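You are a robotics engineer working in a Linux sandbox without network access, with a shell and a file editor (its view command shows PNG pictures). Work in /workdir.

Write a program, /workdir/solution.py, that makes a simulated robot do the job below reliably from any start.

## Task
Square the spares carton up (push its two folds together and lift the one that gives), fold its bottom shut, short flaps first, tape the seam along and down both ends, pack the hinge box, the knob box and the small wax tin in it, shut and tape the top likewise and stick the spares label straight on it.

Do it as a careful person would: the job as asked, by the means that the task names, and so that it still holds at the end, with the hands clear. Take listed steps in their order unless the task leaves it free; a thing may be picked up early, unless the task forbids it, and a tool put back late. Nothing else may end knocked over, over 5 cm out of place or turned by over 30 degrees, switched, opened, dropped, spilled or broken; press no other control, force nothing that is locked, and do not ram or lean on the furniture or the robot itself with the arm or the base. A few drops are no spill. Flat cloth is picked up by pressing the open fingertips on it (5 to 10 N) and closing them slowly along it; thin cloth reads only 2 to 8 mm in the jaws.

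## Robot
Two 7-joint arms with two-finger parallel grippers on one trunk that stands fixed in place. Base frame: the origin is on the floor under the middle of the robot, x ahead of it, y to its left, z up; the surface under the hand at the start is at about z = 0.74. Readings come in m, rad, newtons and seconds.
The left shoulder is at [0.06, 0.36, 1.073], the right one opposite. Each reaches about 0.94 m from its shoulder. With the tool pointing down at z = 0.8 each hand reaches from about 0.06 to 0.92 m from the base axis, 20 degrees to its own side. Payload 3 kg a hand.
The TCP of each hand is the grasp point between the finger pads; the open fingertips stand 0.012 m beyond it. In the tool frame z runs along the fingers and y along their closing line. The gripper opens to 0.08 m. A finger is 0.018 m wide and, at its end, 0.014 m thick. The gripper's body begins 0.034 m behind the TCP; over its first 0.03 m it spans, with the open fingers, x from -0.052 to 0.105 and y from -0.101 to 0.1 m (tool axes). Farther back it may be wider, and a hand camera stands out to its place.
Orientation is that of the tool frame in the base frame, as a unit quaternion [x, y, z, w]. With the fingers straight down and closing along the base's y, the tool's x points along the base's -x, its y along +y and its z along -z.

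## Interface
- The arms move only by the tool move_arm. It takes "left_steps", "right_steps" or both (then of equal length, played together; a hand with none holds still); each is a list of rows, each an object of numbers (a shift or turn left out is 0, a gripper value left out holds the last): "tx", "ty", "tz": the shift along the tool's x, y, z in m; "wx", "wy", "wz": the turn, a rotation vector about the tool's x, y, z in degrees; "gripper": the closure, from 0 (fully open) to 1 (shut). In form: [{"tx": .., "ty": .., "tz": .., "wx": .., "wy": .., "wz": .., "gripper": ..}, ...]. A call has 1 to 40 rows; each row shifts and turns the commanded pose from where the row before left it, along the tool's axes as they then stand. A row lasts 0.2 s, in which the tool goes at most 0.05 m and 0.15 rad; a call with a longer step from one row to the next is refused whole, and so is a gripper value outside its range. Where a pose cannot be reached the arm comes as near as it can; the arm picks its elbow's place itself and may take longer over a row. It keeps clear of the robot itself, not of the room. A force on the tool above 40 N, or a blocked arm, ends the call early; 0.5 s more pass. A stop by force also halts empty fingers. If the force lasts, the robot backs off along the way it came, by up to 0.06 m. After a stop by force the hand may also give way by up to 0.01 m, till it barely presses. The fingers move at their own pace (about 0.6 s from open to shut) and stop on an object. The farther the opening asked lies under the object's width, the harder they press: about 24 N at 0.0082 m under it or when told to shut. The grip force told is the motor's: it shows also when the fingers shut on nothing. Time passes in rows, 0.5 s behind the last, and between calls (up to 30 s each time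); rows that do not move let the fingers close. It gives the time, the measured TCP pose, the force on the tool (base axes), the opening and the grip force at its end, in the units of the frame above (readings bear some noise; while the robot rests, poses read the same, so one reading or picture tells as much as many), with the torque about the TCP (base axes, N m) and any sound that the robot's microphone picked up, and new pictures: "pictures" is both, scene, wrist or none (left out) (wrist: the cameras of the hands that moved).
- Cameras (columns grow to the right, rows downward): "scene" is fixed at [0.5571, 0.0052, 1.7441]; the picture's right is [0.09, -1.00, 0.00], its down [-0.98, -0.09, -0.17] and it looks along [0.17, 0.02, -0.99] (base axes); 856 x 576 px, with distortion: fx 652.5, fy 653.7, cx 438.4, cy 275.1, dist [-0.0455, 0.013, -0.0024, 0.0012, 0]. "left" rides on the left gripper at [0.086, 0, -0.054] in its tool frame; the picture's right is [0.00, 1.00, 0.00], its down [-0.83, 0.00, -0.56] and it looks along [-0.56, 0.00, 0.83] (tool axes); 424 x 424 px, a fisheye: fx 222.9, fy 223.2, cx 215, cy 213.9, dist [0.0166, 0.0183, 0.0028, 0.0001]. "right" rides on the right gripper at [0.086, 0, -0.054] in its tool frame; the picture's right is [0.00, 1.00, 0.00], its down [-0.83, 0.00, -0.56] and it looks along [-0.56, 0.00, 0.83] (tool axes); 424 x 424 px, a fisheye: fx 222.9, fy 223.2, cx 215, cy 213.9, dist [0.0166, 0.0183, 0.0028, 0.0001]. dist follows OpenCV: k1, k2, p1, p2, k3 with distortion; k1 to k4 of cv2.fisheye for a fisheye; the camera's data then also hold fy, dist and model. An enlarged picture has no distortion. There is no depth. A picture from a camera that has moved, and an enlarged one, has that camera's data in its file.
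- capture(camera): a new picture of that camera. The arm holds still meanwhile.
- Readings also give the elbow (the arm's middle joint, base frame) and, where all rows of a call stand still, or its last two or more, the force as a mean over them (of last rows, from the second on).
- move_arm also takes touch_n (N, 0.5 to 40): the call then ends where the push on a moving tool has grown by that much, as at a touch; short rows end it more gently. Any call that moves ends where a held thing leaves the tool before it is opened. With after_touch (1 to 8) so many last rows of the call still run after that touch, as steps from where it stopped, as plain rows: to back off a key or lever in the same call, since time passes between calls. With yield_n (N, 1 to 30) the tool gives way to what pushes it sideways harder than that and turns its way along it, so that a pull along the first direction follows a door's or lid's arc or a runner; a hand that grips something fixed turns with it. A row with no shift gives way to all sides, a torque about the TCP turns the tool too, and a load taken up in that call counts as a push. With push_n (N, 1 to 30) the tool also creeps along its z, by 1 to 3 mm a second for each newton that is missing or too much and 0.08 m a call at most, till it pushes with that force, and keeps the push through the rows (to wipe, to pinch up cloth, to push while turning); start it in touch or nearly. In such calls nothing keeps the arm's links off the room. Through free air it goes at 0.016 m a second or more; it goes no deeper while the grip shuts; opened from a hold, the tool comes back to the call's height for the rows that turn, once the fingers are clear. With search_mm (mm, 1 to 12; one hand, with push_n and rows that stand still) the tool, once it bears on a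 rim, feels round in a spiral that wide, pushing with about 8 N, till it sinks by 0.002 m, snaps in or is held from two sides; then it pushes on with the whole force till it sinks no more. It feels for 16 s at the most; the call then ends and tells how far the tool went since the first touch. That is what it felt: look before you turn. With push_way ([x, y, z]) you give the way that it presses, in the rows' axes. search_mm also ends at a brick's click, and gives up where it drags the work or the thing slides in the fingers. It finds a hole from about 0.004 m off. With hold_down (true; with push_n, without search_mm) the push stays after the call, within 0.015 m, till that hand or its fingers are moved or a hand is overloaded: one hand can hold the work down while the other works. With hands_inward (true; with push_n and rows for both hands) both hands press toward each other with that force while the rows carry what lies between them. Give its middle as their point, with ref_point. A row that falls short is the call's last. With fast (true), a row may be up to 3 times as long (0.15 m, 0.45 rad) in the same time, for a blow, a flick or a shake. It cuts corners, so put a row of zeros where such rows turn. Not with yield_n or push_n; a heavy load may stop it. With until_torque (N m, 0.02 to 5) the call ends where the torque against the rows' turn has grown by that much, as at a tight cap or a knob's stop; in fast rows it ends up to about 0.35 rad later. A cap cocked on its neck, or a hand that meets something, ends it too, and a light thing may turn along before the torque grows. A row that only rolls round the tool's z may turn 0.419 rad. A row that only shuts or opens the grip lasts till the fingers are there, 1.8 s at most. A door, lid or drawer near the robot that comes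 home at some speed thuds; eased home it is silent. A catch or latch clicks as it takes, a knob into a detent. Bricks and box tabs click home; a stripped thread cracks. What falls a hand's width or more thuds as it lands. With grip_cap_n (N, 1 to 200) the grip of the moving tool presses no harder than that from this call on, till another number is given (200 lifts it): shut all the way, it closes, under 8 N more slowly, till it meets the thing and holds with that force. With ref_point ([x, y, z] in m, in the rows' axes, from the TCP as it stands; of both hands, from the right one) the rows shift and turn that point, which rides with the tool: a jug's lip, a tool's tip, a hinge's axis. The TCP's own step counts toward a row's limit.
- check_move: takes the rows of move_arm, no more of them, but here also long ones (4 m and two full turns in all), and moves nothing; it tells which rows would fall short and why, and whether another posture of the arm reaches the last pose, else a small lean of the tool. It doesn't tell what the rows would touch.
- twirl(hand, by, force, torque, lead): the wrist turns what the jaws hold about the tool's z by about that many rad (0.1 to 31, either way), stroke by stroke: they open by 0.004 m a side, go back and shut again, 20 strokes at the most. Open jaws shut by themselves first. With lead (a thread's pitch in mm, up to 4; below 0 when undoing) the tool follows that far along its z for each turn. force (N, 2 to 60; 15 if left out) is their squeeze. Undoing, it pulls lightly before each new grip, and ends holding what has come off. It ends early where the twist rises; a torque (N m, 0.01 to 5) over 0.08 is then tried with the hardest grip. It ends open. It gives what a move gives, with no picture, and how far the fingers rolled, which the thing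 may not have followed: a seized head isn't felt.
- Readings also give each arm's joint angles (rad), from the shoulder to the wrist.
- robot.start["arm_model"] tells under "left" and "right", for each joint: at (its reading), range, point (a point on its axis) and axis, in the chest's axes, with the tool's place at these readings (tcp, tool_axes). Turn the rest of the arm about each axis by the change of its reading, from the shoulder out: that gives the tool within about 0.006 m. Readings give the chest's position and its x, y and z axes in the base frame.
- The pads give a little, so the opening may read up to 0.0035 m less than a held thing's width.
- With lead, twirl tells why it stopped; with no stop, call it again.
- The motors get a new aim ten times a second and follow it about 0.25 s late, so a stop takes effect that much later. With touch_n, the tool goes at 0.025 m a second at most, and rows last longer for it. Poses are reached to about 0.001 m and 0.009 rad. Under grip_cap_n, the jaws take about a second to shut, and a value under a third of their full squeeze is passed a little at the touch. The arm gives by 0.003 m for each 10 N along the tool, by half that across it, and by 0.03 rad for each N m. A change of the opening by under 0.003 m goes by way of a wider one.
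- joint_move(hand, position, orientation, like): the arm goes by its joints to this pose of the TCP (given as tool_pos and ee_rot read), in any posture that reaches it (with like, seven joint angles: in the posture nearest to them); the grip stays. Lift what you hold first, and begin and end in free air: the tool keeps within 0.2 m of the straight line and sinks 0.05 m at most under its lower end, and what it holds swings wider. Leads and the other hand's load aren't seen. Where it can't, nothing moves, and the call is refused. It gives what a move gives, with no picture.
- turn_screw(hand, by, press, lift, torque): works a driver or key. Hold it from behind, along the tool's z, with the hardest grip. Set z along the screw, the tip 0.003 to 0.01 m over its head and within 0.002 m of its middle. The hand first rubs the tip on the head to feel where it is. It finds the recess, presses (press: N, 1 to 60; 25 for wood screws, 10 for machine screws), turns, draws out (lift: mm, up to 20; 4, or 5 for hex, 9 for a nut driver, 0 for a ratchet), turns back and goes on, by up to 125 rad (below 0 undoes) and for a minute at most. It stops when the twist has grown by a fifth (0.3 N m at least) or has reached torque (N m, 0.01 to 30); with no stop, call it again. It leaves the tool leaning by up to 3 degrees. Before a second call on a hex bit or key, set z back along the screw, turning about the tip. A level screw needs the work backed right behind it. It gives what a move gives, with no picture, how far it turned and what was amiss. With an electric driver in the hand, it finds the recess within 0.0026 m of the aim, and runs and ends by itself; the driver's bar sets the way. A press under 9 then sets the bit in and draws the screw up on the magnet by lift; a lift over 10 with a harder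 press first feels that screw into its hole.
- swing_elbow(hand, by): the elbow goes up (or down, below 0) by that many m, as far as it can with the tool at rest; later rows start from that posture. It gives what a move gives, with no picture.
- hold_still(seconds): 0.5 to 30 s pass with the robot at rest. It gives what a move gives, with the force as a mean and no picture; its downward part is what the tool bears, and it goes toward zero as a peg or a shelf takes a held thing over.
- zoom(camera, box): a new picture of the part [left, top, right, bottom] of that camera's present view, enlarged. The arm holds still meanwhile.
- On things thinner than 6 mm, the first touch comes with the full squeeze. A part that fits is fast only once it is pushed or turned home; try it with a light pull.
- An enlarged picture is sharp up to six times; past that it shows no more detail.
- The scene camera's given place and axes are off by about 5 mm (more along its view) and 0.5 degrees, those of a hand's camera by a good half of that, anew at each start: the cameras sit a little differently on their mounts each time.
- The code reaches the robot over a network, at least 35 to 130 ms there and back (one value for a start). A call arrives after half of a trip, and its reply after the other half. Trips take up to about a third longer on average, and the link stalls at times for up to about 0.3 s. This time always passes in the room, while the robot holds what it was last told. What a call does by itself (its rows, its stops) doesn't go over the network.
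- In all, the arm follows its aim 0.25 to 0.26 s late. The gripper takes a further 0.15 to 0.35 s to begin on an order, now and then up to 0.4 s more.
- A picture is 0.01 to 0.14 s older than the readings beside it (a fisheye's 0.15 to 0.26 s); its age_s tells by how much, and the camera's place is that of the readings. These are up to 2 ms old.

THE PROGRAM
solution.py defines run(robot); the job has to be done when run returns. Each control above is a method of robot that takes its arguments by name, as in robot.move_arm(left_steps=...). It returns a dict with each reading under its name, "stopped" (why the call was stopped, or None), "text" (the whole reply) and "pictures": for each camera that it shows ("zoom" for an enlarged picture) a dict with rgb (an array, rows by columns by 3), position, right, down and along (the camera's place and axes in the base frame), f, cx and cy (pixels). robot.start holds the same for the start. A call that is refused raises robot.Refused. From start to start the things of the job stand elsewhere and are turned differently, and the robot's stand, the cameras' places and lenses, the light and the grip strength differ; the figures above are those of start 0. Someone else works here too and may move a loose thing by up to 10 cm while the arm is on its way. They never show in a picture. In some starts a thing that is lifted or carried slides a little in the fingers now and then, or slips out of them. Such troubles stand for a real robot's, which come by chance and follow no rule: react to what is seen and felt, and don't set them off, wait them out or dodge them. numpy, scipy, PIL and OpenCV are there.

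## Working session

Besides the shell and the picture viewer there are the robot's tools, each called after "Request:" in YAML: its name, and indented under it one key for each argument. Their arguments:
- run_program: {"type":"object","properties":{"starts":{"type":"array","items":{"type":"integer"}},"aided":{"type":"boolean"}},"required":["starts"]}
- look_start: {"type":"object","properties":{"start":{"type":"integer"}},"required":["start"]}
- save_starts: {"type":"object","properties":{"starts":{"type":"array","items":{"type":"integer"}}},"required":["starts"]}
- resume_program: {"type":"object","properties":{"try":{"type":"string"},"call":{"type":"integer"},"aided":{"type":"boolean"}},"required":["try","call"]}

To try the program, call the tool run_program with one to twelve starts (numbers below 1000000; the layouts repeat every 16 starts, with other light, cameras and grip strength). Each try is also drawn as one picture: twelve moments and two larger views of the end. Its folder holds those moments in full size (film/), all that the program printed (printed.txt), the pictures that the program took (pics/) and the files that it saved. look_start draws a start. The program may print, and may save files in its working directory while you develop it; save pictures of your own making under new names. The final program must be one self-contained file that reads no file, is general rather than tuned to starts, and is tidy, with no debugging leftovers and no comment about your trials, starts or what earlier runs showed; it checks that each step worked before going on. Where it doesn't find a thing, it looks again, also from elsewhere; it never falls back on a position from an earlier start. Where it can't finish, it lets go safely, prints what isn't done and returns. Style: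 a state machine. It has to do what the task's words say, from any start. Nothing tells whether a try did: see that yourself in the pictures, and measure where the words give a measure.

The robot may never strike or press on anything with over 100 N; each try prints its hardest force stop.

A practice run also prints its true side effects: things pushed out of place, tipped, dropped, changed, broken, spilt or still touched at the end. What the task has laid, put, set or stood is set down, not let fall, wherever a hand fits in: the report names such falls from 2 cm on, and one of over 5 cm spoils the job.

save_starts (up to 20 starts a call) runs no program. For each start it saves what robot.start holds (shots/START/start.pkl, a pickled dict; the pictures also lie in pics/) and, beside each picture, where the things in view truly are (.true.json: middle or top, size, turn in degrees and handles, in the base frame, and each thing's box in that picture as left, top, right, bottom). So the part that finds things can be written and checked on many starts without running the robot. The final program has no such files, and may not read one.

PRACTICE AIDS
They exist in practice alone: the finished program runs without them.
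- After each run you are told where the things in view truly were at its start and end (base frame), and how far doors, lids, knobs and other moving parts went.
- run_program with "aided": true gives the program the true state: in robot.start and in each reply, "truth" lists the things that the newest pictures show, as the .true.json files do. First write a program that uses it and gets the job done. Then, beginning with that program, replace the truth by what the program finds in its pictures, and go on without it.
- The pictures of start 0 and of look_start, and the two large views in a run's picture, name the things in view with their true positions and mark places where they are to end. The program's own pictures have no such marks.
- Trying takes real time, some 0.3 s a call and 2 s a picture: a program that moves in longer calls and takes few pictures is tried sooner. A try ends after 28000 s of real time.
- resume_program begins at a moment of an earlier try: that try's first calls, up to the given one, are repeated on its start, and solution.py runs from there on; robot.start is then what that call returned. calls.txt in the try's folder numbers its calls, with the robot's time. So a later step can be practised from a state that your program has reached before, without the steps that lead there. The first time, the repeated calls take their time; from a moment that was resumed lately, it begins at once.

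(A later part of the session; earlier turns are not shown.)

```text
truly, at the start (base frame, m): spares carton middle [0.674, 0.093, 0.742], turned -84.0 degrees; hinge box middle [0.602, 0.423, 0.755], turned -70.0 degrees; spares carton inside top [0.629, 0.088, 0.823], turned -84.0 degrees; knob box middle [0.7, 0.307, 0.758], turned -149.0 degrees; small wax tin middle [0.777, 0.436, 0.757], turned -105.0 degrees; spares label middle [0.825, -0.278, 0.815], turned -61.0 degrees; spares carton back wall middle [0.692, -0.066, 0.751], turned to 178.0 degrees (shut 90.0, open 0.0); spares carton back bottom flap middle [0.601, -0.076, 0.751], turned to 0.0 degrees (shut 90.0, open 0.0); spares carton left bottom flap middle [0.583, 0.113, 0.748], turned to 0.0 degrees (shut 90.0, open 0.0); spares carton back top flap middle [0.782, -0.056, 0.751], turned to 0.0 degrees (shut 90.0, open 0.0); spares carton left wall middle [0.67, 0.123, 0.748], turned to 2.0 degrees (shut 90.0, open 0.0); red tape gun middle [0.612, -0.344, 0.769], turned 82.0 degrees; spares carton front bottom flap middle [0.583, 0.083, 0.742], turned to 0.0 degrees (shut 90.0, open 0.0); label feeder middle [0.847, -0.265, 0.777], turned -61.0 degrees; spares carton left top flap middle [0.757, 0.132, 0.748], turned to 0.0 degrees (shut 90.0, open 0.0); spares carton front top flap middle [0.764, 0.103, 0.742], turned to 0.0 degrees (shut 90.0, open 0.0)
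truly, at the end (base frame, m): spares carton middle [0.642, -0.057, 0.792], turned 180.0 degrees; spares label middle [0.642, -0.017, 0.845], turned -90.0 degrees; red tape gun middle [0.611, -0.335, 0.769], turned 85.0 degrees; spares carton front top flap middle [0.642, -0.017, 0.843], turned to 90.2 degrees (shut 90.0, open 0.0); spares carton right top flap middle [0.568, 0.026, 0.839], turned to 89.9 degrees (shut 90.0, open 0.0); spares carton left top flap middle [0.711, 0.022, 0.839], turned to 89.9 degrees (shut 90.0, open 0.0); spares carton right wall middle [0.528, 0.025, 0.792], turned to 87.6 degrees (shut 90.0, open 0.0); spares carton back top flap middle [0.636, 0.065, 0.843], turned to 90.0 degrees (shut 90.0, open 0.0); spares carton back wall middle [0.637, 0.106, 0.792], turned to 92.4 degrees (shut 90.0, open 0.0); label feeder middle [0.847, -0.265, 0.777], turned -61.0 degrees
truly, parts that move: spares carton back wall turns from 90 (shut) to 0 (open) degrees: 178 at the start, 45 to 178 on the way, 92.4 at the end; spares carton back bottom flap turns from 90 (shut) to 0 (open) degrees: 0 at the start, -61.7 to 90.3 on the way, 90 at the end; spares carton left bottom flap turns from 90 (shut) to 0 (open) degrees: 0 at the start, 0 to 126.5 on the way, 89.7 at the end; spares carton back top flap turns from 90 (shut) to 0 (open) degrees: 0 at the start, -62.4 to 90.3 on the way, 90 at the end; spares carton left wall turns from 90 (shut) to 0 (open) degrees: 2 at the start, 2 to 135 on the way, 87.6 at the end; spares carton front bottom flap turns from 90 (shut) to 0 (open) degrees: 0 at the start, -9.1 to 90.3 on the way, 90 at the end; spares carton left top flap turns from 90 (shut) to 0 (open) degrees: 0 at the start, -1.4 to 125.9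 on the way, 89.9 at the end; spares carton front top flap turns from 90 (shut) to 0 (open) degrees: 0 at the start, -9.6 to 90.3 on the way, 90.2 at the end
The carton is packed, shut and labelled.

start 328: the program ran to its end; ended at 914 s after 387 calls; force stops 0; side effects: none; picture: runs/063_start328/film.png
truly, at the start (base frame, m): spares carton middle [0.732, -0.072, 0.742], turned -94.0 degrees; hinge box middle [0.777, 0.135, 0.755], turned 109.0 degrees; spares carton inside top [0.688, -0.069, 0.823], turned -94.0 degrees; knob box middle [0.681, 0.134, 0.758], turned 74.0 degrees; small wax tin middle [0.581, 0.279, 0.757], turned 45.0 degrees; spares label middle [0.874, -0.389, 0.815], turned -94.0 degrees; spares carton back bottom flap middle [0.629, -0.225, 0.751], turned to 0.0 degrees (shut 90.0, open 0.0); spares carton right bottom flap middle [0.631, -0.255, 0.745], turned to -0.0 degrees (shut 90.0, open 0.0); spares carton left bottom flap middle [0.647, -0.035, 0.748], turned to 0.0 degrees (shut 90.0, open 0.0); spares carton back wall middle [0.72, -0.231, 0.751], turned to 178.0 degrees (shut 90.0, open 0.0); spares carton right wall middle [0.718, -0.262, 0.745], turned to 2.0 degrees (shut 90.0, open 0.0); spares carton front bottom flap middle [0.641, -0.065, 0.742], turned to 0.0 degrees (shut 90.0, open 0.0); spares carton left wall middle [0.734, -0.042, 0.748], turned to 2.0 degrees (shut 90.0, open 0.0); spares carton back top flap middle [0.812, -0.238, 0.751], turned to 0.0 degrees (shut 90.0, open 0.0); spares carton right top flap middle [0.805, -0.268, 0.745], turned to -0.0 degrees (shut 90.0, open 0.0); spares carton left top flap middle [0.822, -0.048, 0.748], turned to 0.0 degrees (shut 90.0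, open 0.0)
truly, at the end (base frame, m): spares carton middle [0.646, -0.135, 0.792], turned -180.0 degrees; spares label middle [0.634, -0.094, 0.845], turned -89.0 degrees; red tape gun middle [0.705, -0.561, 0.769], turned 100.0 degrees; spares carton front top flap middle [0.646, -0.094, 0.843], turned to 90.2 degrees (shut 90.0, open 0.0); spares carton back top flap middle [0.638, -0.012, 0.843], turned to 90.0 degrees (shut 90.0, open 0.0); spares carton back wall middle [0.638, 0.028, 0.792], turned to 92.4 degrees (shut 90.0, open 0.0); spares carton right top flap middle [0.571, -0.052, 0.839], turned to 89.9 degrees (shut 90.0, open 0.0); spares carton right wall middle [0.53, -0.054, 0.792], turned to 87.6 degrees (shut 90.0, open 0.0)
truly, parts that move: spares carton back bottom flap turns from 90 (shut) to 0 (open) degrees: 0 at the start, -63.1 to 90.3 on the way, 90 at the end; spares carton right bottom flap turns from 90 (shut) to 0 (open) degrees: -0 at the start, -0 to 127.3 on the way, 89.7 at the end; spares carton left bottom flap turns from 90 (shut) to 0 (open) degrees: 0 at the start, 0 to 127.3 on the way, 89.7 at the end; spares carton back wall turns from 90 (shut) to 0 (open) degrees: 178 at the start, 45 to 178 on the way, 92.4 at the end; spares carton right wall turns from 90 (shut) to 0 (open) degrees: 2 at the start, 2 to 135 on the way, 87.6 at the end; spares carton front bottom flap turns from 90 (shut) to 0 (open) degrees: 0 at the start, -9.7 to 90.3 on the way, 90 at the end; spares carton left wall turns from 90 (shut) to 0 (open) degrees: 2 at the start, 2 to 135 on the way, 87.6 at the end; spares carton back top flap turns from 90 (shut) to 0 (open) degrees: 0 at the start, -61.9 to 90.3 on the way, 90 at the end
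clear_space: the fingers missed the hinge box
The carton is packed, shut and labelled.

start 329: the program ran to its end; ended at 954 s after 401 calls; force stops 0; side effects: none; picture: runs/063_start329/film.png
truly, at the start (base frame, m): hinge box middle [0.903, 0.249, 0.755], turned -41.0 degrees; spares carton inside top [0.655, 0.1, 0.823], turned -90.0 degrees; knob box middle [0.549, 0.271, 0.758], turned -90.0 degrees; small wax tin middle [0.906, 0.088, 0.757], turned 51.0 degrees; spares label middle [0.815, -0.3, 0.815], turned -90.0 degrees; spares carton back bottom flap middle [0.609, -0.06, 0.751], turned to 0.0 degrees (shut 90.0, open 0.0); spares carton back wall middle [0.7, -0.06, 0.751], turned to 178.0 degrees (shut 90.0, open 0.0); spares carton back top flap middle [0.791, -0.06, 0.751], turned to 0.0 degrees (shut 90.0, open 0.0); red tape gun middle [0.635, -0.366, 0.769], turned 82.0 degrees; spares carton left bottom flap middle [0.613, 0.13, 0.748], turned to 0.0 degrees (shut 90.0, open 0.0); spares carton front bottom flap middle [0.609, 0.1, 0.742], turned to 0.0 degrees (shut 90.0, open 0.0); spares carton left wall middle [0.7, 0.13, 0.748], turned to 2.0 degrees (shut 90.0, open 0.0); label feeder middle [0.841, -0.3, 0.777], turned -90.0 degrees; spares carton front top flap middle [0.791, 0.1, 0.742], turned to 0.0 degrees (shut 90.0, open 0.0)
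truly, at the end (base frame, m): spares carton middle [0.643, -0.084, 0.792], turned 179.0 degrees; spares label middle [0.644, -0.044, 0.845], turned -92.0 degrees; red tape gun middle [0.639, -0.365, 0.769], turned 84.0 degrees; spares carton front top flap middle [0.644, -0.043, 0.843], turned to 90.2 degrees (shut 90.0, open 0.0); spares carton right top flap middle [0.571, 0.001, 0.839], turned to 89.9 degrees (shut 90.0, open 0.0); spares carton left top flap middle [0.713, -0.005, 0.839], turned to 89.9 degrees (shut 90.0, open 0.0); spares carton right wall middle [0.53, 0.001, 0.792], turned to 87.6 degrees (shut 90.0, open 0.0); spares carton back top flap middle [0.639, 0.039, 0.843], turned to 90.0 degrees (shut 90.0, open 0.0); label feeder middle [0.841, -0.3, 0.777], turned -90.0 degrees; spares carton back wall middle [0.64, 0.08, 0.792], turned to 92.4 degrees (shut 90.0, open 0.0)
truly, parts that move: spares carton back bottom flap turns from 90 (shut) to 0 (open) degrees: 0 at the start, -62.1 to 90.3 on the way, 90 at the end; spares carton back wall turns from 90 (shut) to 0 (open) degrees: 178 at the start, 45 to 178 on the way, 92.4 at the end; spares carton back top flap turns from 90 (shut) to 0 (open) degrees: 0 at the start, -60.8 to 90.3 on the way, 90 at the end; spares carton left bottom flap turns from 90 (shut) to 0 (open) degrees: 0 at the start, 0 to 125.9 on the way, 89.7 at the end; spares carton front bottom flap turns from 90 (shut) to 0 (open) degrees: 0 at the start, -9.6 to 90.3 on the way, 90 at the end; spares carton left wall turns from 90 (shut) to 0 (open) degrees: 2 at the start, 2 to 135 on the way, 87.6 at the end; spares carton front top flap turns from 90 (shut) to 0 (open) degrees: 0 at the start, -9.5 to 90.3 on the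 way, 90.2 at the end; spares carton left top flap turns from 90 (shut) to 0 (open) degrees: 0 at the start, -1.4 to 126.4 on the way, 89.9 at the end
The carton is packed, shut and labelled.

start 330: the program ran to its end; ended at 595 s after 271 calls; force stops 0; side effects: none; picture: runs/063_start330/film.png
truly, at the start (base frame, m): spares carton middle [0.746, -0.039, 0.742], turned -96.0 degrees; hinge box middle [0.821, 0.309, 0.755], turned -148.0 degrees; spares carton inside top [0.701, -0.034, 0.823], turned -96.0 degrees; knob box middle [0.654, 0.216, 0.758], turned -137.0 degrees; small wax tin middle [0.759, 0.197, 0.757], turned -66.0 degrees; spares label middle [0.786, -0.421, 0.815], turned -72.0 degrees; spares carton back bottom flap middle [0.637, -0.188, 0.751], turned to 0.0 degrees (shut 90.0, open 0.0); spares carton back wall middle [0.728, -0.198, 0.751], turned to 178.0 degrees (shut 90.0, open 0.0); spares carton left bottom flap middle [0.662, 0.001, 0.748], turned to 0.0 degrees (shut 90.0, open 0.0); spares carton front bottom flap middle [0.655, -0.029, 0.742], turned to 0.0 degrees (shut 90.0, open 0.0); red tape gun middle [0.619, -0.496, 0.769], turned 79.0 degrees; spares carton left wall middle [0.749, -0.009, 0.748], turned to 2.0 degrees (shut 90.0, open 0.0); spares carton back top flap middle [0.819, -0.208, 0.751], turned to 0.0 degrees (shut 90.0, open 0.0); label feeder middle [0.81, -0.413, 0.777], turned -72.0 degrees
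truly, at the end (base frame, m): spares carton middle [0.649, -0.125, 0.792], turned 179.0 degrees; hinge box middle [0.911, 0.316, 0.755], turned -147.0 degrees; spares carton inside top [0.651, -0.044, 0.748], turned 179.0 degrees; knob box middle [0.645, 0.255, 0.758], turned -134.0 degrees; small wax tin middle [0.722, 0.38, 0.757], turned -50.0 degrees; spares label middle [0.786, -0.421, 0.815], turned -72.0 degrees; spares carton back top flap middle [0.647, 0.057, 0.879], turned to -27.7 degrees (shut 90.0, open 0.0); spares carton right top flap middle [0.537, -0.041, 0.88], turned to 1.0 degrees (shut 90.0, open 0.0); spares carton front top flap middle [0.649, -0.126, 0.884], turned to -1.5 degrees (shut 90.0, open 0.0); spares carton back wall middle [0.647, 0.038, 0.792], turned to 92.4 degrees (shut 90.0, open 0.0); spares carton left top flap middle [0.761, -0.046, 0.88], turned to -1.2 degrees (shut 90.0, open 0.0); red tape gun middle [0.619, -0.496, 0.769], turned 79.0 degrees; spares carton right wall middle [0.536, -0.041, 0.792], turned to 87.6 degrees (shut 90.0, open 0.0); spares carton back bottom flap middle [0.646, -0.002, 0.742], turned to 90.1 degrees (shut 90.0, open 0.0); spares carton right bottom flap middle [0.577, -0.04, 0.746], turned to 89.9 degrees (shut 90.0, open 0.0); spares carton left wall middle [0.76, -0.046, 0.792], turned to 87.6 degrees (shut 90.0, open 0.0)
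truly, parts that move: spares carton back bottom flap turns from 90 (shut) to 0 (open) degrees: 0 at the start, -63.5 to 90.3 on the way, 90.1 at the end; spares carton back wall turns from 90 (shut) to 0 (open) degrees: 178 at the start, 45 to 178 on the way, 92.4 at the end; spares carton left bottom flap turns from 90 (shut) to 0 (open) degrees: 0 at the start, 0 to 126.7 on the way, 89.9 at the end; spares carton front bottom flap turns from 90 (shut) to 0 (open) degrees: 0 at the start, -9.6 to 90.3 on the way, 90.2 at the end; spares carton left wall turns from 90 (shut) to 0 (open) degrees: 2 at the start, 2 to 135 on the way, 87.6 at the end; spares carton back top flap turns from 90 (shut) to 0 (open) degrees: 0 at the start, -59.6 to 3.7 on the way, -27.7 at the end; spares carton left top flap turns from 90 (shut) to 0 (open) degrees: 0 at the start, -1.4 to 0 on the way, -1.2 at the end; spares carton front top flap turns from 90 (shut) to 0 (open) degrees: 0 at the start, -9.1 to 2.9 on the way, -1.5 at the end
pack: the fingers missed the hinge box
pack: the hinge box is out of reach
pack: the hinge box is out of reach
pack: the hinge box is out of reach
pack: the hinge box is out of reach
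pack: the hinge box is out of reach
pack: the hinge box is out of reach
Not done: pack the carton, fold the top shut, tape the top, stick the label on.

start 331: the program ran to its end; ended at 857 s after 354 calls; force stops 0; side effects: none; picture: runs/063_start331/film.png
truly, at the start (base frame, m): spares carton middle [0.7, 0.0, 0.742], turned -90.0 degrees; hinge box middle [0.707, 0.26, 0.755], turned 89.0 degrees; spares carton inside top [0.655, 0.0, 0.823], turned -90.0 degrees; knob box middle [0.576, 0.214, 0.758], turned -70.0 degrees; small wax tin middle [0.835, 0.223, 0.757], turned -30.0 degrees; spares label middle [0.815, -0.4, 0.815], turned -90.0 degrees; spares carton back bottom flap middle [0.609, -0.16, 0.751], turned to 0.0 degrees (shut 90.0, open 0.0); spares carton back wall middle [0.7, -0.16, 0.751], turned to 178.0 degrees (shut 90.0, open 0.0); spares carton back top flap middle [0.791, -0.16, 0.751], turned to 0.0 degrees (shut 90.0, open 0.0); spares carton front bottom flap middle [0.609, 0.0, 0.742], turned to 0.0 degrees (shut 90.0, open 0.0); spares carton left bottom flap middle [0.613, 0.03, 0.748], turned to 0.0 degrees (shut 90.0, open 0.0); red tape gun middle [0.635, -0.466, 0.769], turned 82.0 degrees; spares carton left wall middle [0.7, 0.03, 0.748], turned to 2.0 degrees (shut 90.0, open 0.0); spares carton front top flap middle [0.791, 0.0, 0.742], turned to 0.0 degrees (shut 90.0, open 0.0); spares carton left top flap middle [0.787, 0.03, 0.748], turned to 0.0 degrees (shut 90.0, open 0.0); label feeder middle [0.841, -0.4, 0.777], turned -90.0 degrees
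truly, at the end (base frame, m): spares carton middle [0.646, -0.132, 0.792], turned -180.0 degrees; spares label middle [0.636, -0.092, 0.845], turned -90.0 degrees; red tape gun middle [0.631, -0.46, 0.769], turned 85.0 degrees; spares carton front top flap middle [0.645, -0.092, 0.843], turned to 90.2 degrees (shut 90.0, open 0.0); spares carton back top flap middle [0.638, -0.01, 0.843], turned to 90.0 degrees (shut 90.0, open 0.0); spares carton back wall middle [0.638, 0.031, 0.792], turned to 92.4 degrees (shut 90.0, open 0.0); spares carton right top flap middle [0.571, -0.05, 0.839], turned to 89.9 degrees (shut 90.0, open 0.0); label feeder middle [0.841, -0.4, 0.777], turned -90.0 degrees; spares carton left top flap middle [0.713, -0.052, 0.839], turned to 89.9 degrees (shut 90.0, open 0.0)
truly, parts that move: spares carton back bottom flap turns from 90 (shut) to 0 (open) degrees: 0 at the start, -61.5 to 90.3 on the way, 90 at the end; spares carton back wall turns from 90 (shut) to 0 (open) degrees: 178 at the start, 45 to 178 on the way, 92.4 at the end; spares carton back top flap turns from 90 (shut) to 0 (open) degrees: 0 at the start, -61.2 to 90.3 on the way, 90 at the end; spares carton front bottom flap turns from 90 (shut) to 0 (open) degrees: 0 at the start, -10.1 to 90.3 on the way, 90 at the end; spares carton left bottom flap turns from 90 (shut) to 0 (open) degrees: 0 at the start, 0 to 126.1 on the way, 89.7 at the end; spares carton left wall turns from 90 (shut) to 0 (open) degrees: 2 at the start, 2 to 135 on the way, 87.6 at the end; spares carton front top flap turns from 90 (shut) to 0 (open) degrees: 0 at the start, -10.7 to 90.3 on the way, 90.2 at the end; spares carton left top flap turns from 90 (shut) to 0 (open) degrees: 0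 at the start, -1.4 to 127.3 on the way, 89.9 at the end
The carton is packed, shut and labelled.

start 332: the program ran to its end; ended at 857 s after 356 calls; force stops 0; side effects: none; picture: runs/063_start332/film.png
truly, at the start (base frame, m): spares carton middle [0.7, 0.1, 0.742], turned -90.0 degrees; hinge box middle [0.693, 0.389, 0.755], turned 103.0 degrees; spares carton inside top [0.655, 0.1, 0.823], turned -90.0 degrees; knob box middle [0.89, 0.248, 0.758], turned -3.0 degrees; small wax tin middle [0.846, 0.375, 0.757], turned -157.0 degrees; spares label middle [0.815, -0.3, 0.815], turned -90.0 degrees; spares carton back bottom flap middle [0.609, -0.06, 0.751], turned to 0.0 degrees (shut 90.0, open 0.0); spares carton right bottom flap middle [0.613, -0.09, 0.745], turned to -0.0 degrees (shut 90.0, open 0.0); spares carton back wall middle [0.7, -0.06, 0.751], turned to 178.0 degrees (shut 90.0, open 0.0); spares carton right wall middle [0.7, -0.09, 0.745], turned to 2.0 degrees (shut 90.0, open 0.0); spares carton right top flap middle [0.787, -0.09, 0.745], turned to -0.0 degrees (shut 90.0, open 0.0); spares carton back top flap middle [0.791, -0.06, 0.751], turned to 0.0 degrees (shut 90.0, open 0.0); red tape gun middle [0.635, -0.366, 0.769], turned 82.0 degrees; spares carton front bottom flap middle [0.609, 0.1, 0.742], turned to 0.0 degrees (shut 90.0, open 0.0); spares carton left bottom flap middle [0.613, 0.13, 0.748], turned to 0.0 degrees (shut 90.0, open 0.0); spares carton left wall middle [0.7, 0.13, 0.748], turned to 2.0 degrees (shut 90.0, open 0.0)
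truly, at the end (base frame, m): spares carton middle [0.645, -0.083, 0.792], turned 180.0 degrees; spares label middle [0.645, -0.039, 0.845], turned -90.0 degrees; red tape gun middle [0.631, -0.363, 0.769], turned 84.0 degrees; spares carton front top flap middle [0.645, -0.042, 0.843], turned to 90.2 degrees (shut 90.0, open 0.0); spares carton right top flap middle [0.571, 0.001, 0.839], turned to 89.9 degrees (shut 90.0, open 0.0); spares carton right wall middle [0.53, 0.0, 0.792], turned to 87.6 degrees (shut 90.0, open 0.0); spares carton back top flap middle [0.639, 0.04, 0.843], turned to 90.0 degrees (shut 90.0, open 0.0); label feeder middle [0.841, -0.3, 0.777], turned -90.0 degrees; spares carton back wall middle [0.64, 0.081, 0.792], turned to 92.4 degrees (shut 90.0, open 0.0); spares carton front bottom flap middle [0.645, -0.042, 0.742], turned to 90.0 degrees (shut 90.0, open 0.0)
truly, parts that move: spares carton back bottom flap turns from 90 (shut) to 0 (open) degrees: 0 at the start, -62.7 to 90.3 on the way, 90 at the end; spares carton right bottom flap turns from 90 (shut) to 0 (open) degrees: -0 at the start, -0 to 123.7 on the way, 89.7 at the end; spares carton back wall turns from 90 (shut) to 0 (open) degrees: 178 at the start, 45 to 178 on the way, 92.4 at the end; spares carton right wall turns from 90 (shut) to 0 (open) degrees: 2 at the start, 2 to 135 on the way, 87.6 at the end; spares carton right top flap turns from 90 (shut) to 0 (open) degrees: -0 at the start, -0 to 128.5 on the way, 89.9 at the end; spares carton back top flap turns from 90 (shut) to 0 (open) degrees: 0 at the start, -61.4 to 90.3 on the way, 90 at the end; spares carton front bottom flap turns from 90 (shut) to 0 (open) degrees: 0 at the start, -9.4 to 90.3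 on the way, 90 at the end; spares carton left bottom flap turns from 90 (shut) to 0 (open) degrees: 0 at the start, 0 to 126.5 on the way, 89.7 at the end
The carton is packed, shut and labelled.

start 333: the program ran to its end; ended at 877 s after 380 calls; force stops 0; side effects: none; picture: runs/063_start333/film.png
truly, at the start (base frame, m): spares carton middle [0.715, 0.018, 0.742], turned -80.0 degrees; hinge box middle [0.905, 0.263, 0.755], turned 88.0 degrees; spares carton inside top [0.671, 0.01, 0.823], turned -80.0 degrees; knob box middle [0.677, 0.206, 0.758], turned 35.0 degrees; small wax tin middle [0.604, 0.35, 0.757], turned -154.0 degrees; spares label middle [0.812, -0.402, 0.815], turned -99.0 degrees; spares carton back bottom flap middle [0.654, -0.155, 0.751], turned to 0.0 degrees (shut 90.0, open 0.0); spares carton right bottom flap middle [0.663, -0.184, 0.745], turned to -0.0 degrees (shut 90.0, open 0.0); spares carton front bottom flap middle [0.625, 0.002, 0.742], turned to 0.0 degrees (shut 90.0, open 0.0); spares carton left bottom flap middle [0.623, 0.032, 0.748], turned to 0.0 degrees (shut 90.0, open 0.0); spares carton back wall middle [0.743, -0.139, 0.751], turned to 178.0 degrees (shut 90.0, open 0.0); spares carton right wall middle [0.749, -0.169, 0.745], turned to 2.0 degrees (shut 90.0, open 0.0); spares carton left wall middle [0.709, 0.048, 0.748], turned to 2.0 degrees (shut 90.0, open 0.0); spares carton back top flap middle [0.833, -0.122, 0.751], turned to 0.0 degrees (shut 90.0, open 0.0); spares carton right top flap middle [0.835, -0.153, 0.745], turned to -0.0 degrees (shut 90.0, open 0.0); spares carton front top flap middle [0.805, 0.035, 0.742], turned to 0.0 degrees (shut 90.0, open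 0.0)
truly, at the end (base frame, m): spares carton middle [0.643, -0.13, 0.792], turned 179.0 degrees; spares label middle [0.641, -0.089, 0.845], turned -92.0 degrees; red tape gun middle [0.662, -0.484, 0.769], turned 90.0 degrees; spares carton back top flap middle [0.639, -0.007, 0.843], turned to 90.1 degrees (shut 90.0, open 0.0); spares carton front top flap middle [0.644, -0.089, 0.843], turned to 90.2 degrees (shut 90.0, open 0.0); spares carton back wall middle [0.639, 0.034, 0.792], turned to 92.4 degrees (shut 90.0, open 0.0); spares carton right top flap middle [0.57, -0.045, 0.839], turned to 89.9 degrees (shut 90.0, open 0.0); label feeder middle [0.838, -0.406, 0.777], turned -99.0 degrees; spares carton right wall middle [0.529, -0.046, 0.792], turned to 87.6 degrees (shut 90.0, open 0.0)
truly, parts that move: spares carton back bottom flap turns from 90 (shut) to 0 (open) degrees: 0 at the start, -60.3 to 90.3 on the way, 90 at the end; spares carton right bottom flap turns from 90 (shut) to 0 (open) degrees: -0 at the start, -0 to 126.5 on the way, 89.7 at the end; spares carton front bottom flap turns from 90 (shut) to 0 (open) degrees: 0 at the start, -10.4 to 90.3 on the way, 90 at the end; spares carton left bottom flap turns from 90 (shut) to 0 (open) degrees: 0 at the start, 0 to 123.7 on the way, 89.7 at the end; spares carton back wall turns from 90 (shut) to 0 (open) degrees: 178 at the start, 45 to 178 on the way, 92.4 at the end; spares carton right wall turns from 90 (shut) to 0 (open) degrees: 2 at the start, 2 to 135 on the way, 87.6 at the end; spares carton left wall turns from 90 (shut) to 0 (open) degrees: 2 at the start, 2 to 135 on the way, 87.6 at the end; spares carton back top flap turns from 90 (shut) to 0 (open) degrees: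 0 at the start, -62.4 to 90.3 on the way, 90.1 at the end
The carton is packed, shut and labelled.

start 334: the program ran to its end; ended at 897 s after 393 calls; force stops 0; side effects: none; picture: runs/063_start334/film.png
truly, at the start (base frame, m): spares carton middle [0.698, 0.131, 0.742], turned -101.0 degrees; hinge box middle [0.669, 0.382, 0.755], turned 75.0 degrees; spares carton inside top [0.654, 0.139, 0.823], turned -101.0 degrees; knob box middle [0.576, 0.357, 0.758], turned -91.0 degrees; small wax tin middle [0.812, 0.394, 0.757], turned 65.0 degrees; spares label middle [0.891, -0.256, 0.815], turned -121.0 degrees; spares carton back wall middle [0.668, -0.026, 0.751], turned to 178.0 degrees (shut 90.0, open 0.0); spares carton back top flap middle [0.758, -0.043, 0.751], turned to 0.0 degrees (shut 90.0, open 0.0); spares carton right bottom flap middle [0.576, -0.039, 0.745], turned to -0.0 degrees (shut 90.0, open 0.0); red tape gun middle [0.714, -0.323, 0.769], turned 79.0 degrees; spares carton back bottom flap middle [0.578, -0.009, 0.751], turned to 0.0 degrees (shut 90.0, open 0.0); spares carton left bottom flap middle [0.618, 0.177, 0.748], turned to 0.0 degrees (shut 90.0, open 0.0); spares carton front bottom flap middle [0.608, 0.148, 0.742], turned to 0.0 degrees (shut 90.0, open 0.0); label feeder middle [0.913, -0.27, 0.777], turned -121.0 degrees; spares carton front top flap middle [0.788, 0.114, 0.742], turned to 0.0 degrees (shut 90.0, open 0.0); spares carton left wall middle [0.704, 0.161, 0.748], turned to 2.0 degrees (shut 90.0, open 0.0)
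truly, at the end (base frame, m): spares carton middle [0.642, -0.038, 0.792], turned -180.0 degrees; spares label middle [0.644, 0.002, 0.845], turned -89.0 degrees; spares carton front top flap middle [0.642, 0.002, 0.843], turned to 90.2 degrees (shut 90.0, open 0.0); red tape gun middle [0.712, -0.325, 0.769], turned 81.0 degrees; spares carton right top flap middle [0.567, 0.045, 0.839], turned to 89.9 degrees (shut 90.0, open 0.0); spares carton left top flap middle [0.71, 0.042, 0.839], turned to 89.9 degrees (shut 90.0, open 0.0); spares carton right wall middle [0.527, 0.043, 0.792], turned to 87.6 degrees (shut 90.0, open 0.0); spares carton back top flap middle [0.635, 0.084, 0.843], turned to 90.0 degrees (shut 90.0, open 0.0); spares carton back wall middle [0.635, 0.125, 0.792], turned to 92.4 degrees (shut 90.0, open 0.0)
truly, parts that move: spares carton back wall turns from 90 (shut) to 0 (open) degrees: 178 at the start, 45 to 178 on the way, 92.4 at the end; spares carton back top flap turns from 90 (shut) to 0 (open) degrees: 0 at the start, -61.1 to 90.3 on the way, 90 at the end; spares carton right bottom flap turns from 90 (shut) to 0 (open) degrees: -0 at the start, -0 to 128.1 on the way, 89.7 at the end; spares carton back bottom flap turns from 90 (shut) to 0 (open) degrees: 0 at the start, -61.3 to 90.3 on the way, 90 at the end; spares carton left bottom flap turns from 90 (shut) to 0 (open) degrees: 0 at the start, 0 to 126.2 on the way, 89.7 at the end; spares carton front bottom flap turns from 90 (shut) to 0 (open) degrees: 0 at the start, -10 to 90.3 on the way, 90 at the end; spares carton front top flap turns from 90 (shut) to 0 (open) degrees: 0 at the start, -9.6 to 90.3 on the way, 90.2 at the end; spares carton left wall turns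 from 90 (shut) to 0 (open) degrees: 2 at the start, 2 to 135 on the way, 87.6 at the end
pack: the arm stopped in row 7 (left hand): the held thing left the tool; the commanded pose is now the measured one
The carton is packed, shut and labelled.

start 335: the program ran to its end; ended at 914 s after 379 calls; force stops 0; side effects: none; picture: runs/063_start335/film.png
truly, at the start (base frame, m): hinge box middle [0.73, 0.247, 0.755], turned 7.0 degrees; spares carton inside top [0.64, -0.056, 0.823], turned -108.0 degrees; knob box middle [0.79, 0.15, 0.758], turned -137.0 degrees; small wax tin middle [0.868, 0.044, 0.757], turned 0.0 degrees; spares label middle [0.875, -0.364, 0.815], turned -91.0 degrees; spares carton back bottom flap middle [0.546, -0.194, 0.751], turned to 0.0 degrees (shut 90.0, open 0.0); spares carton back wall middle [0.633, -0.222, 0.751], turned to 178.0 degrees (shut 90.0, open 0.0); spares carton right bottom flap middle [0.541, -0.224, 0.745], turned to -0.0 degrees (shut 90.0, open 0.0); spares carton right wall middle [0.624, -0.251, 0.745], turned to 2.0 degrees (shut 90.0, open 0.0); spares carton back top flap middle [0.72, -0.25, 0.751], turned to 0.0 degrees (shut 90.0, open 0.0); spares carton right top flap middle [0.707, -0.277, 0.745], turned to -0.0 degrees (shut 90.0, open 0.0); spares carton left bottom flap middle [0.608, -0.014, 0.748], turned to 0.0 degrees (shut 90.0, open 0.0); spares carton front bottom flap middle [0.595, -0.042, 0.742], turned to 0.0 degrees (shut 90.0, open 0.0); spares carton left wall middle [0.692, -0.041, 0.748], turned to 2.0 degrees (shut 90.0, open 0.0); red tape gun middle [0.728, -0.516, 0.769], turned 100.0 degrees; spares carton front top flap middle [0.769, -0.098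, 0.742], turned to 0.0 degrees (shut 90.0, open 0.0)
truly, at the end (base frame, m): spares carton middle [0.644, -0.126, 0.792], turned -179.0 degrees; spares label middle [0.644, -0.085, 0.845], turned -89.0 degrees; red tape gun middle [0.724, -0.507, 0.769], turned 102.0 degrees; spares carton back top flap middle [0.636, -0.003, 0.843], turned to 90.0 degrees (shut 90.0, open 0.0); spares carton back wall middle [0.636, 0.038, 0.792], turned to 92.4 degrees (shut 90.0, open 0.0); spares carton front top flap middle [0.644, -0.085, 0.843], turned to 90.2 degrees (shut 90.0, open 0.0); spares carton right top flap middle [0.569, -0.043, 0.839], turned to 89.9 degrees (shut 90.0, open 0.0); spares carton left top flap middle [0.711, -0.045, 0.839], turned to 89.9 degrees (shut 90.0, open 0.0); spares carton right wall middle [0.528, -0.045, 0.792], turned to 87.6 degrees (shut 90.0, open 0.0)
truly, parts that move: spares carton back bottom flap turns from 90 (shut) to 0 (open) degrees: 0 at the start, -62.1 to 90.3 on the way, 90 at the end; spares carton back wall turns from 90 (shut) to 0 (open) degrees: 178 at the start, 45 to 178 on the way, 92.4 at the end; spares carton right bottom flap turns from 90 (shut) to 0 (open) degrees: -0 at the start, -0 to 126.3 on the way, 89.7 at the end; spares carton right wall turns from 90 (shut) to 0 (open) degrees: 2 at the start, 2 to 135 on the way, 87.6 at the end; spares carton back top flap turns from 90 (shut) to 0 (open) degrees: 0 at the start, -62.2 to 90.3 on the way, 90 at the end; spares carton right top flap turns from 90 (shut) to 0 (open) degrees: -0 at the start, -0 to 125.9 on the way, 89.9 at the end; spares carton left bottom flap turns from 90 (shut) to 0 (open) degrees: 0 at the start, 0 to 126.9 on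 the way, 89.7 at the end; spares carton front bottom flap turns from 90 (shut) to 0 (open) degrees: 0 at the start, -9.9 to 90.3 on the way, 90 at the end
The carton is packed, shut and labelled.
```

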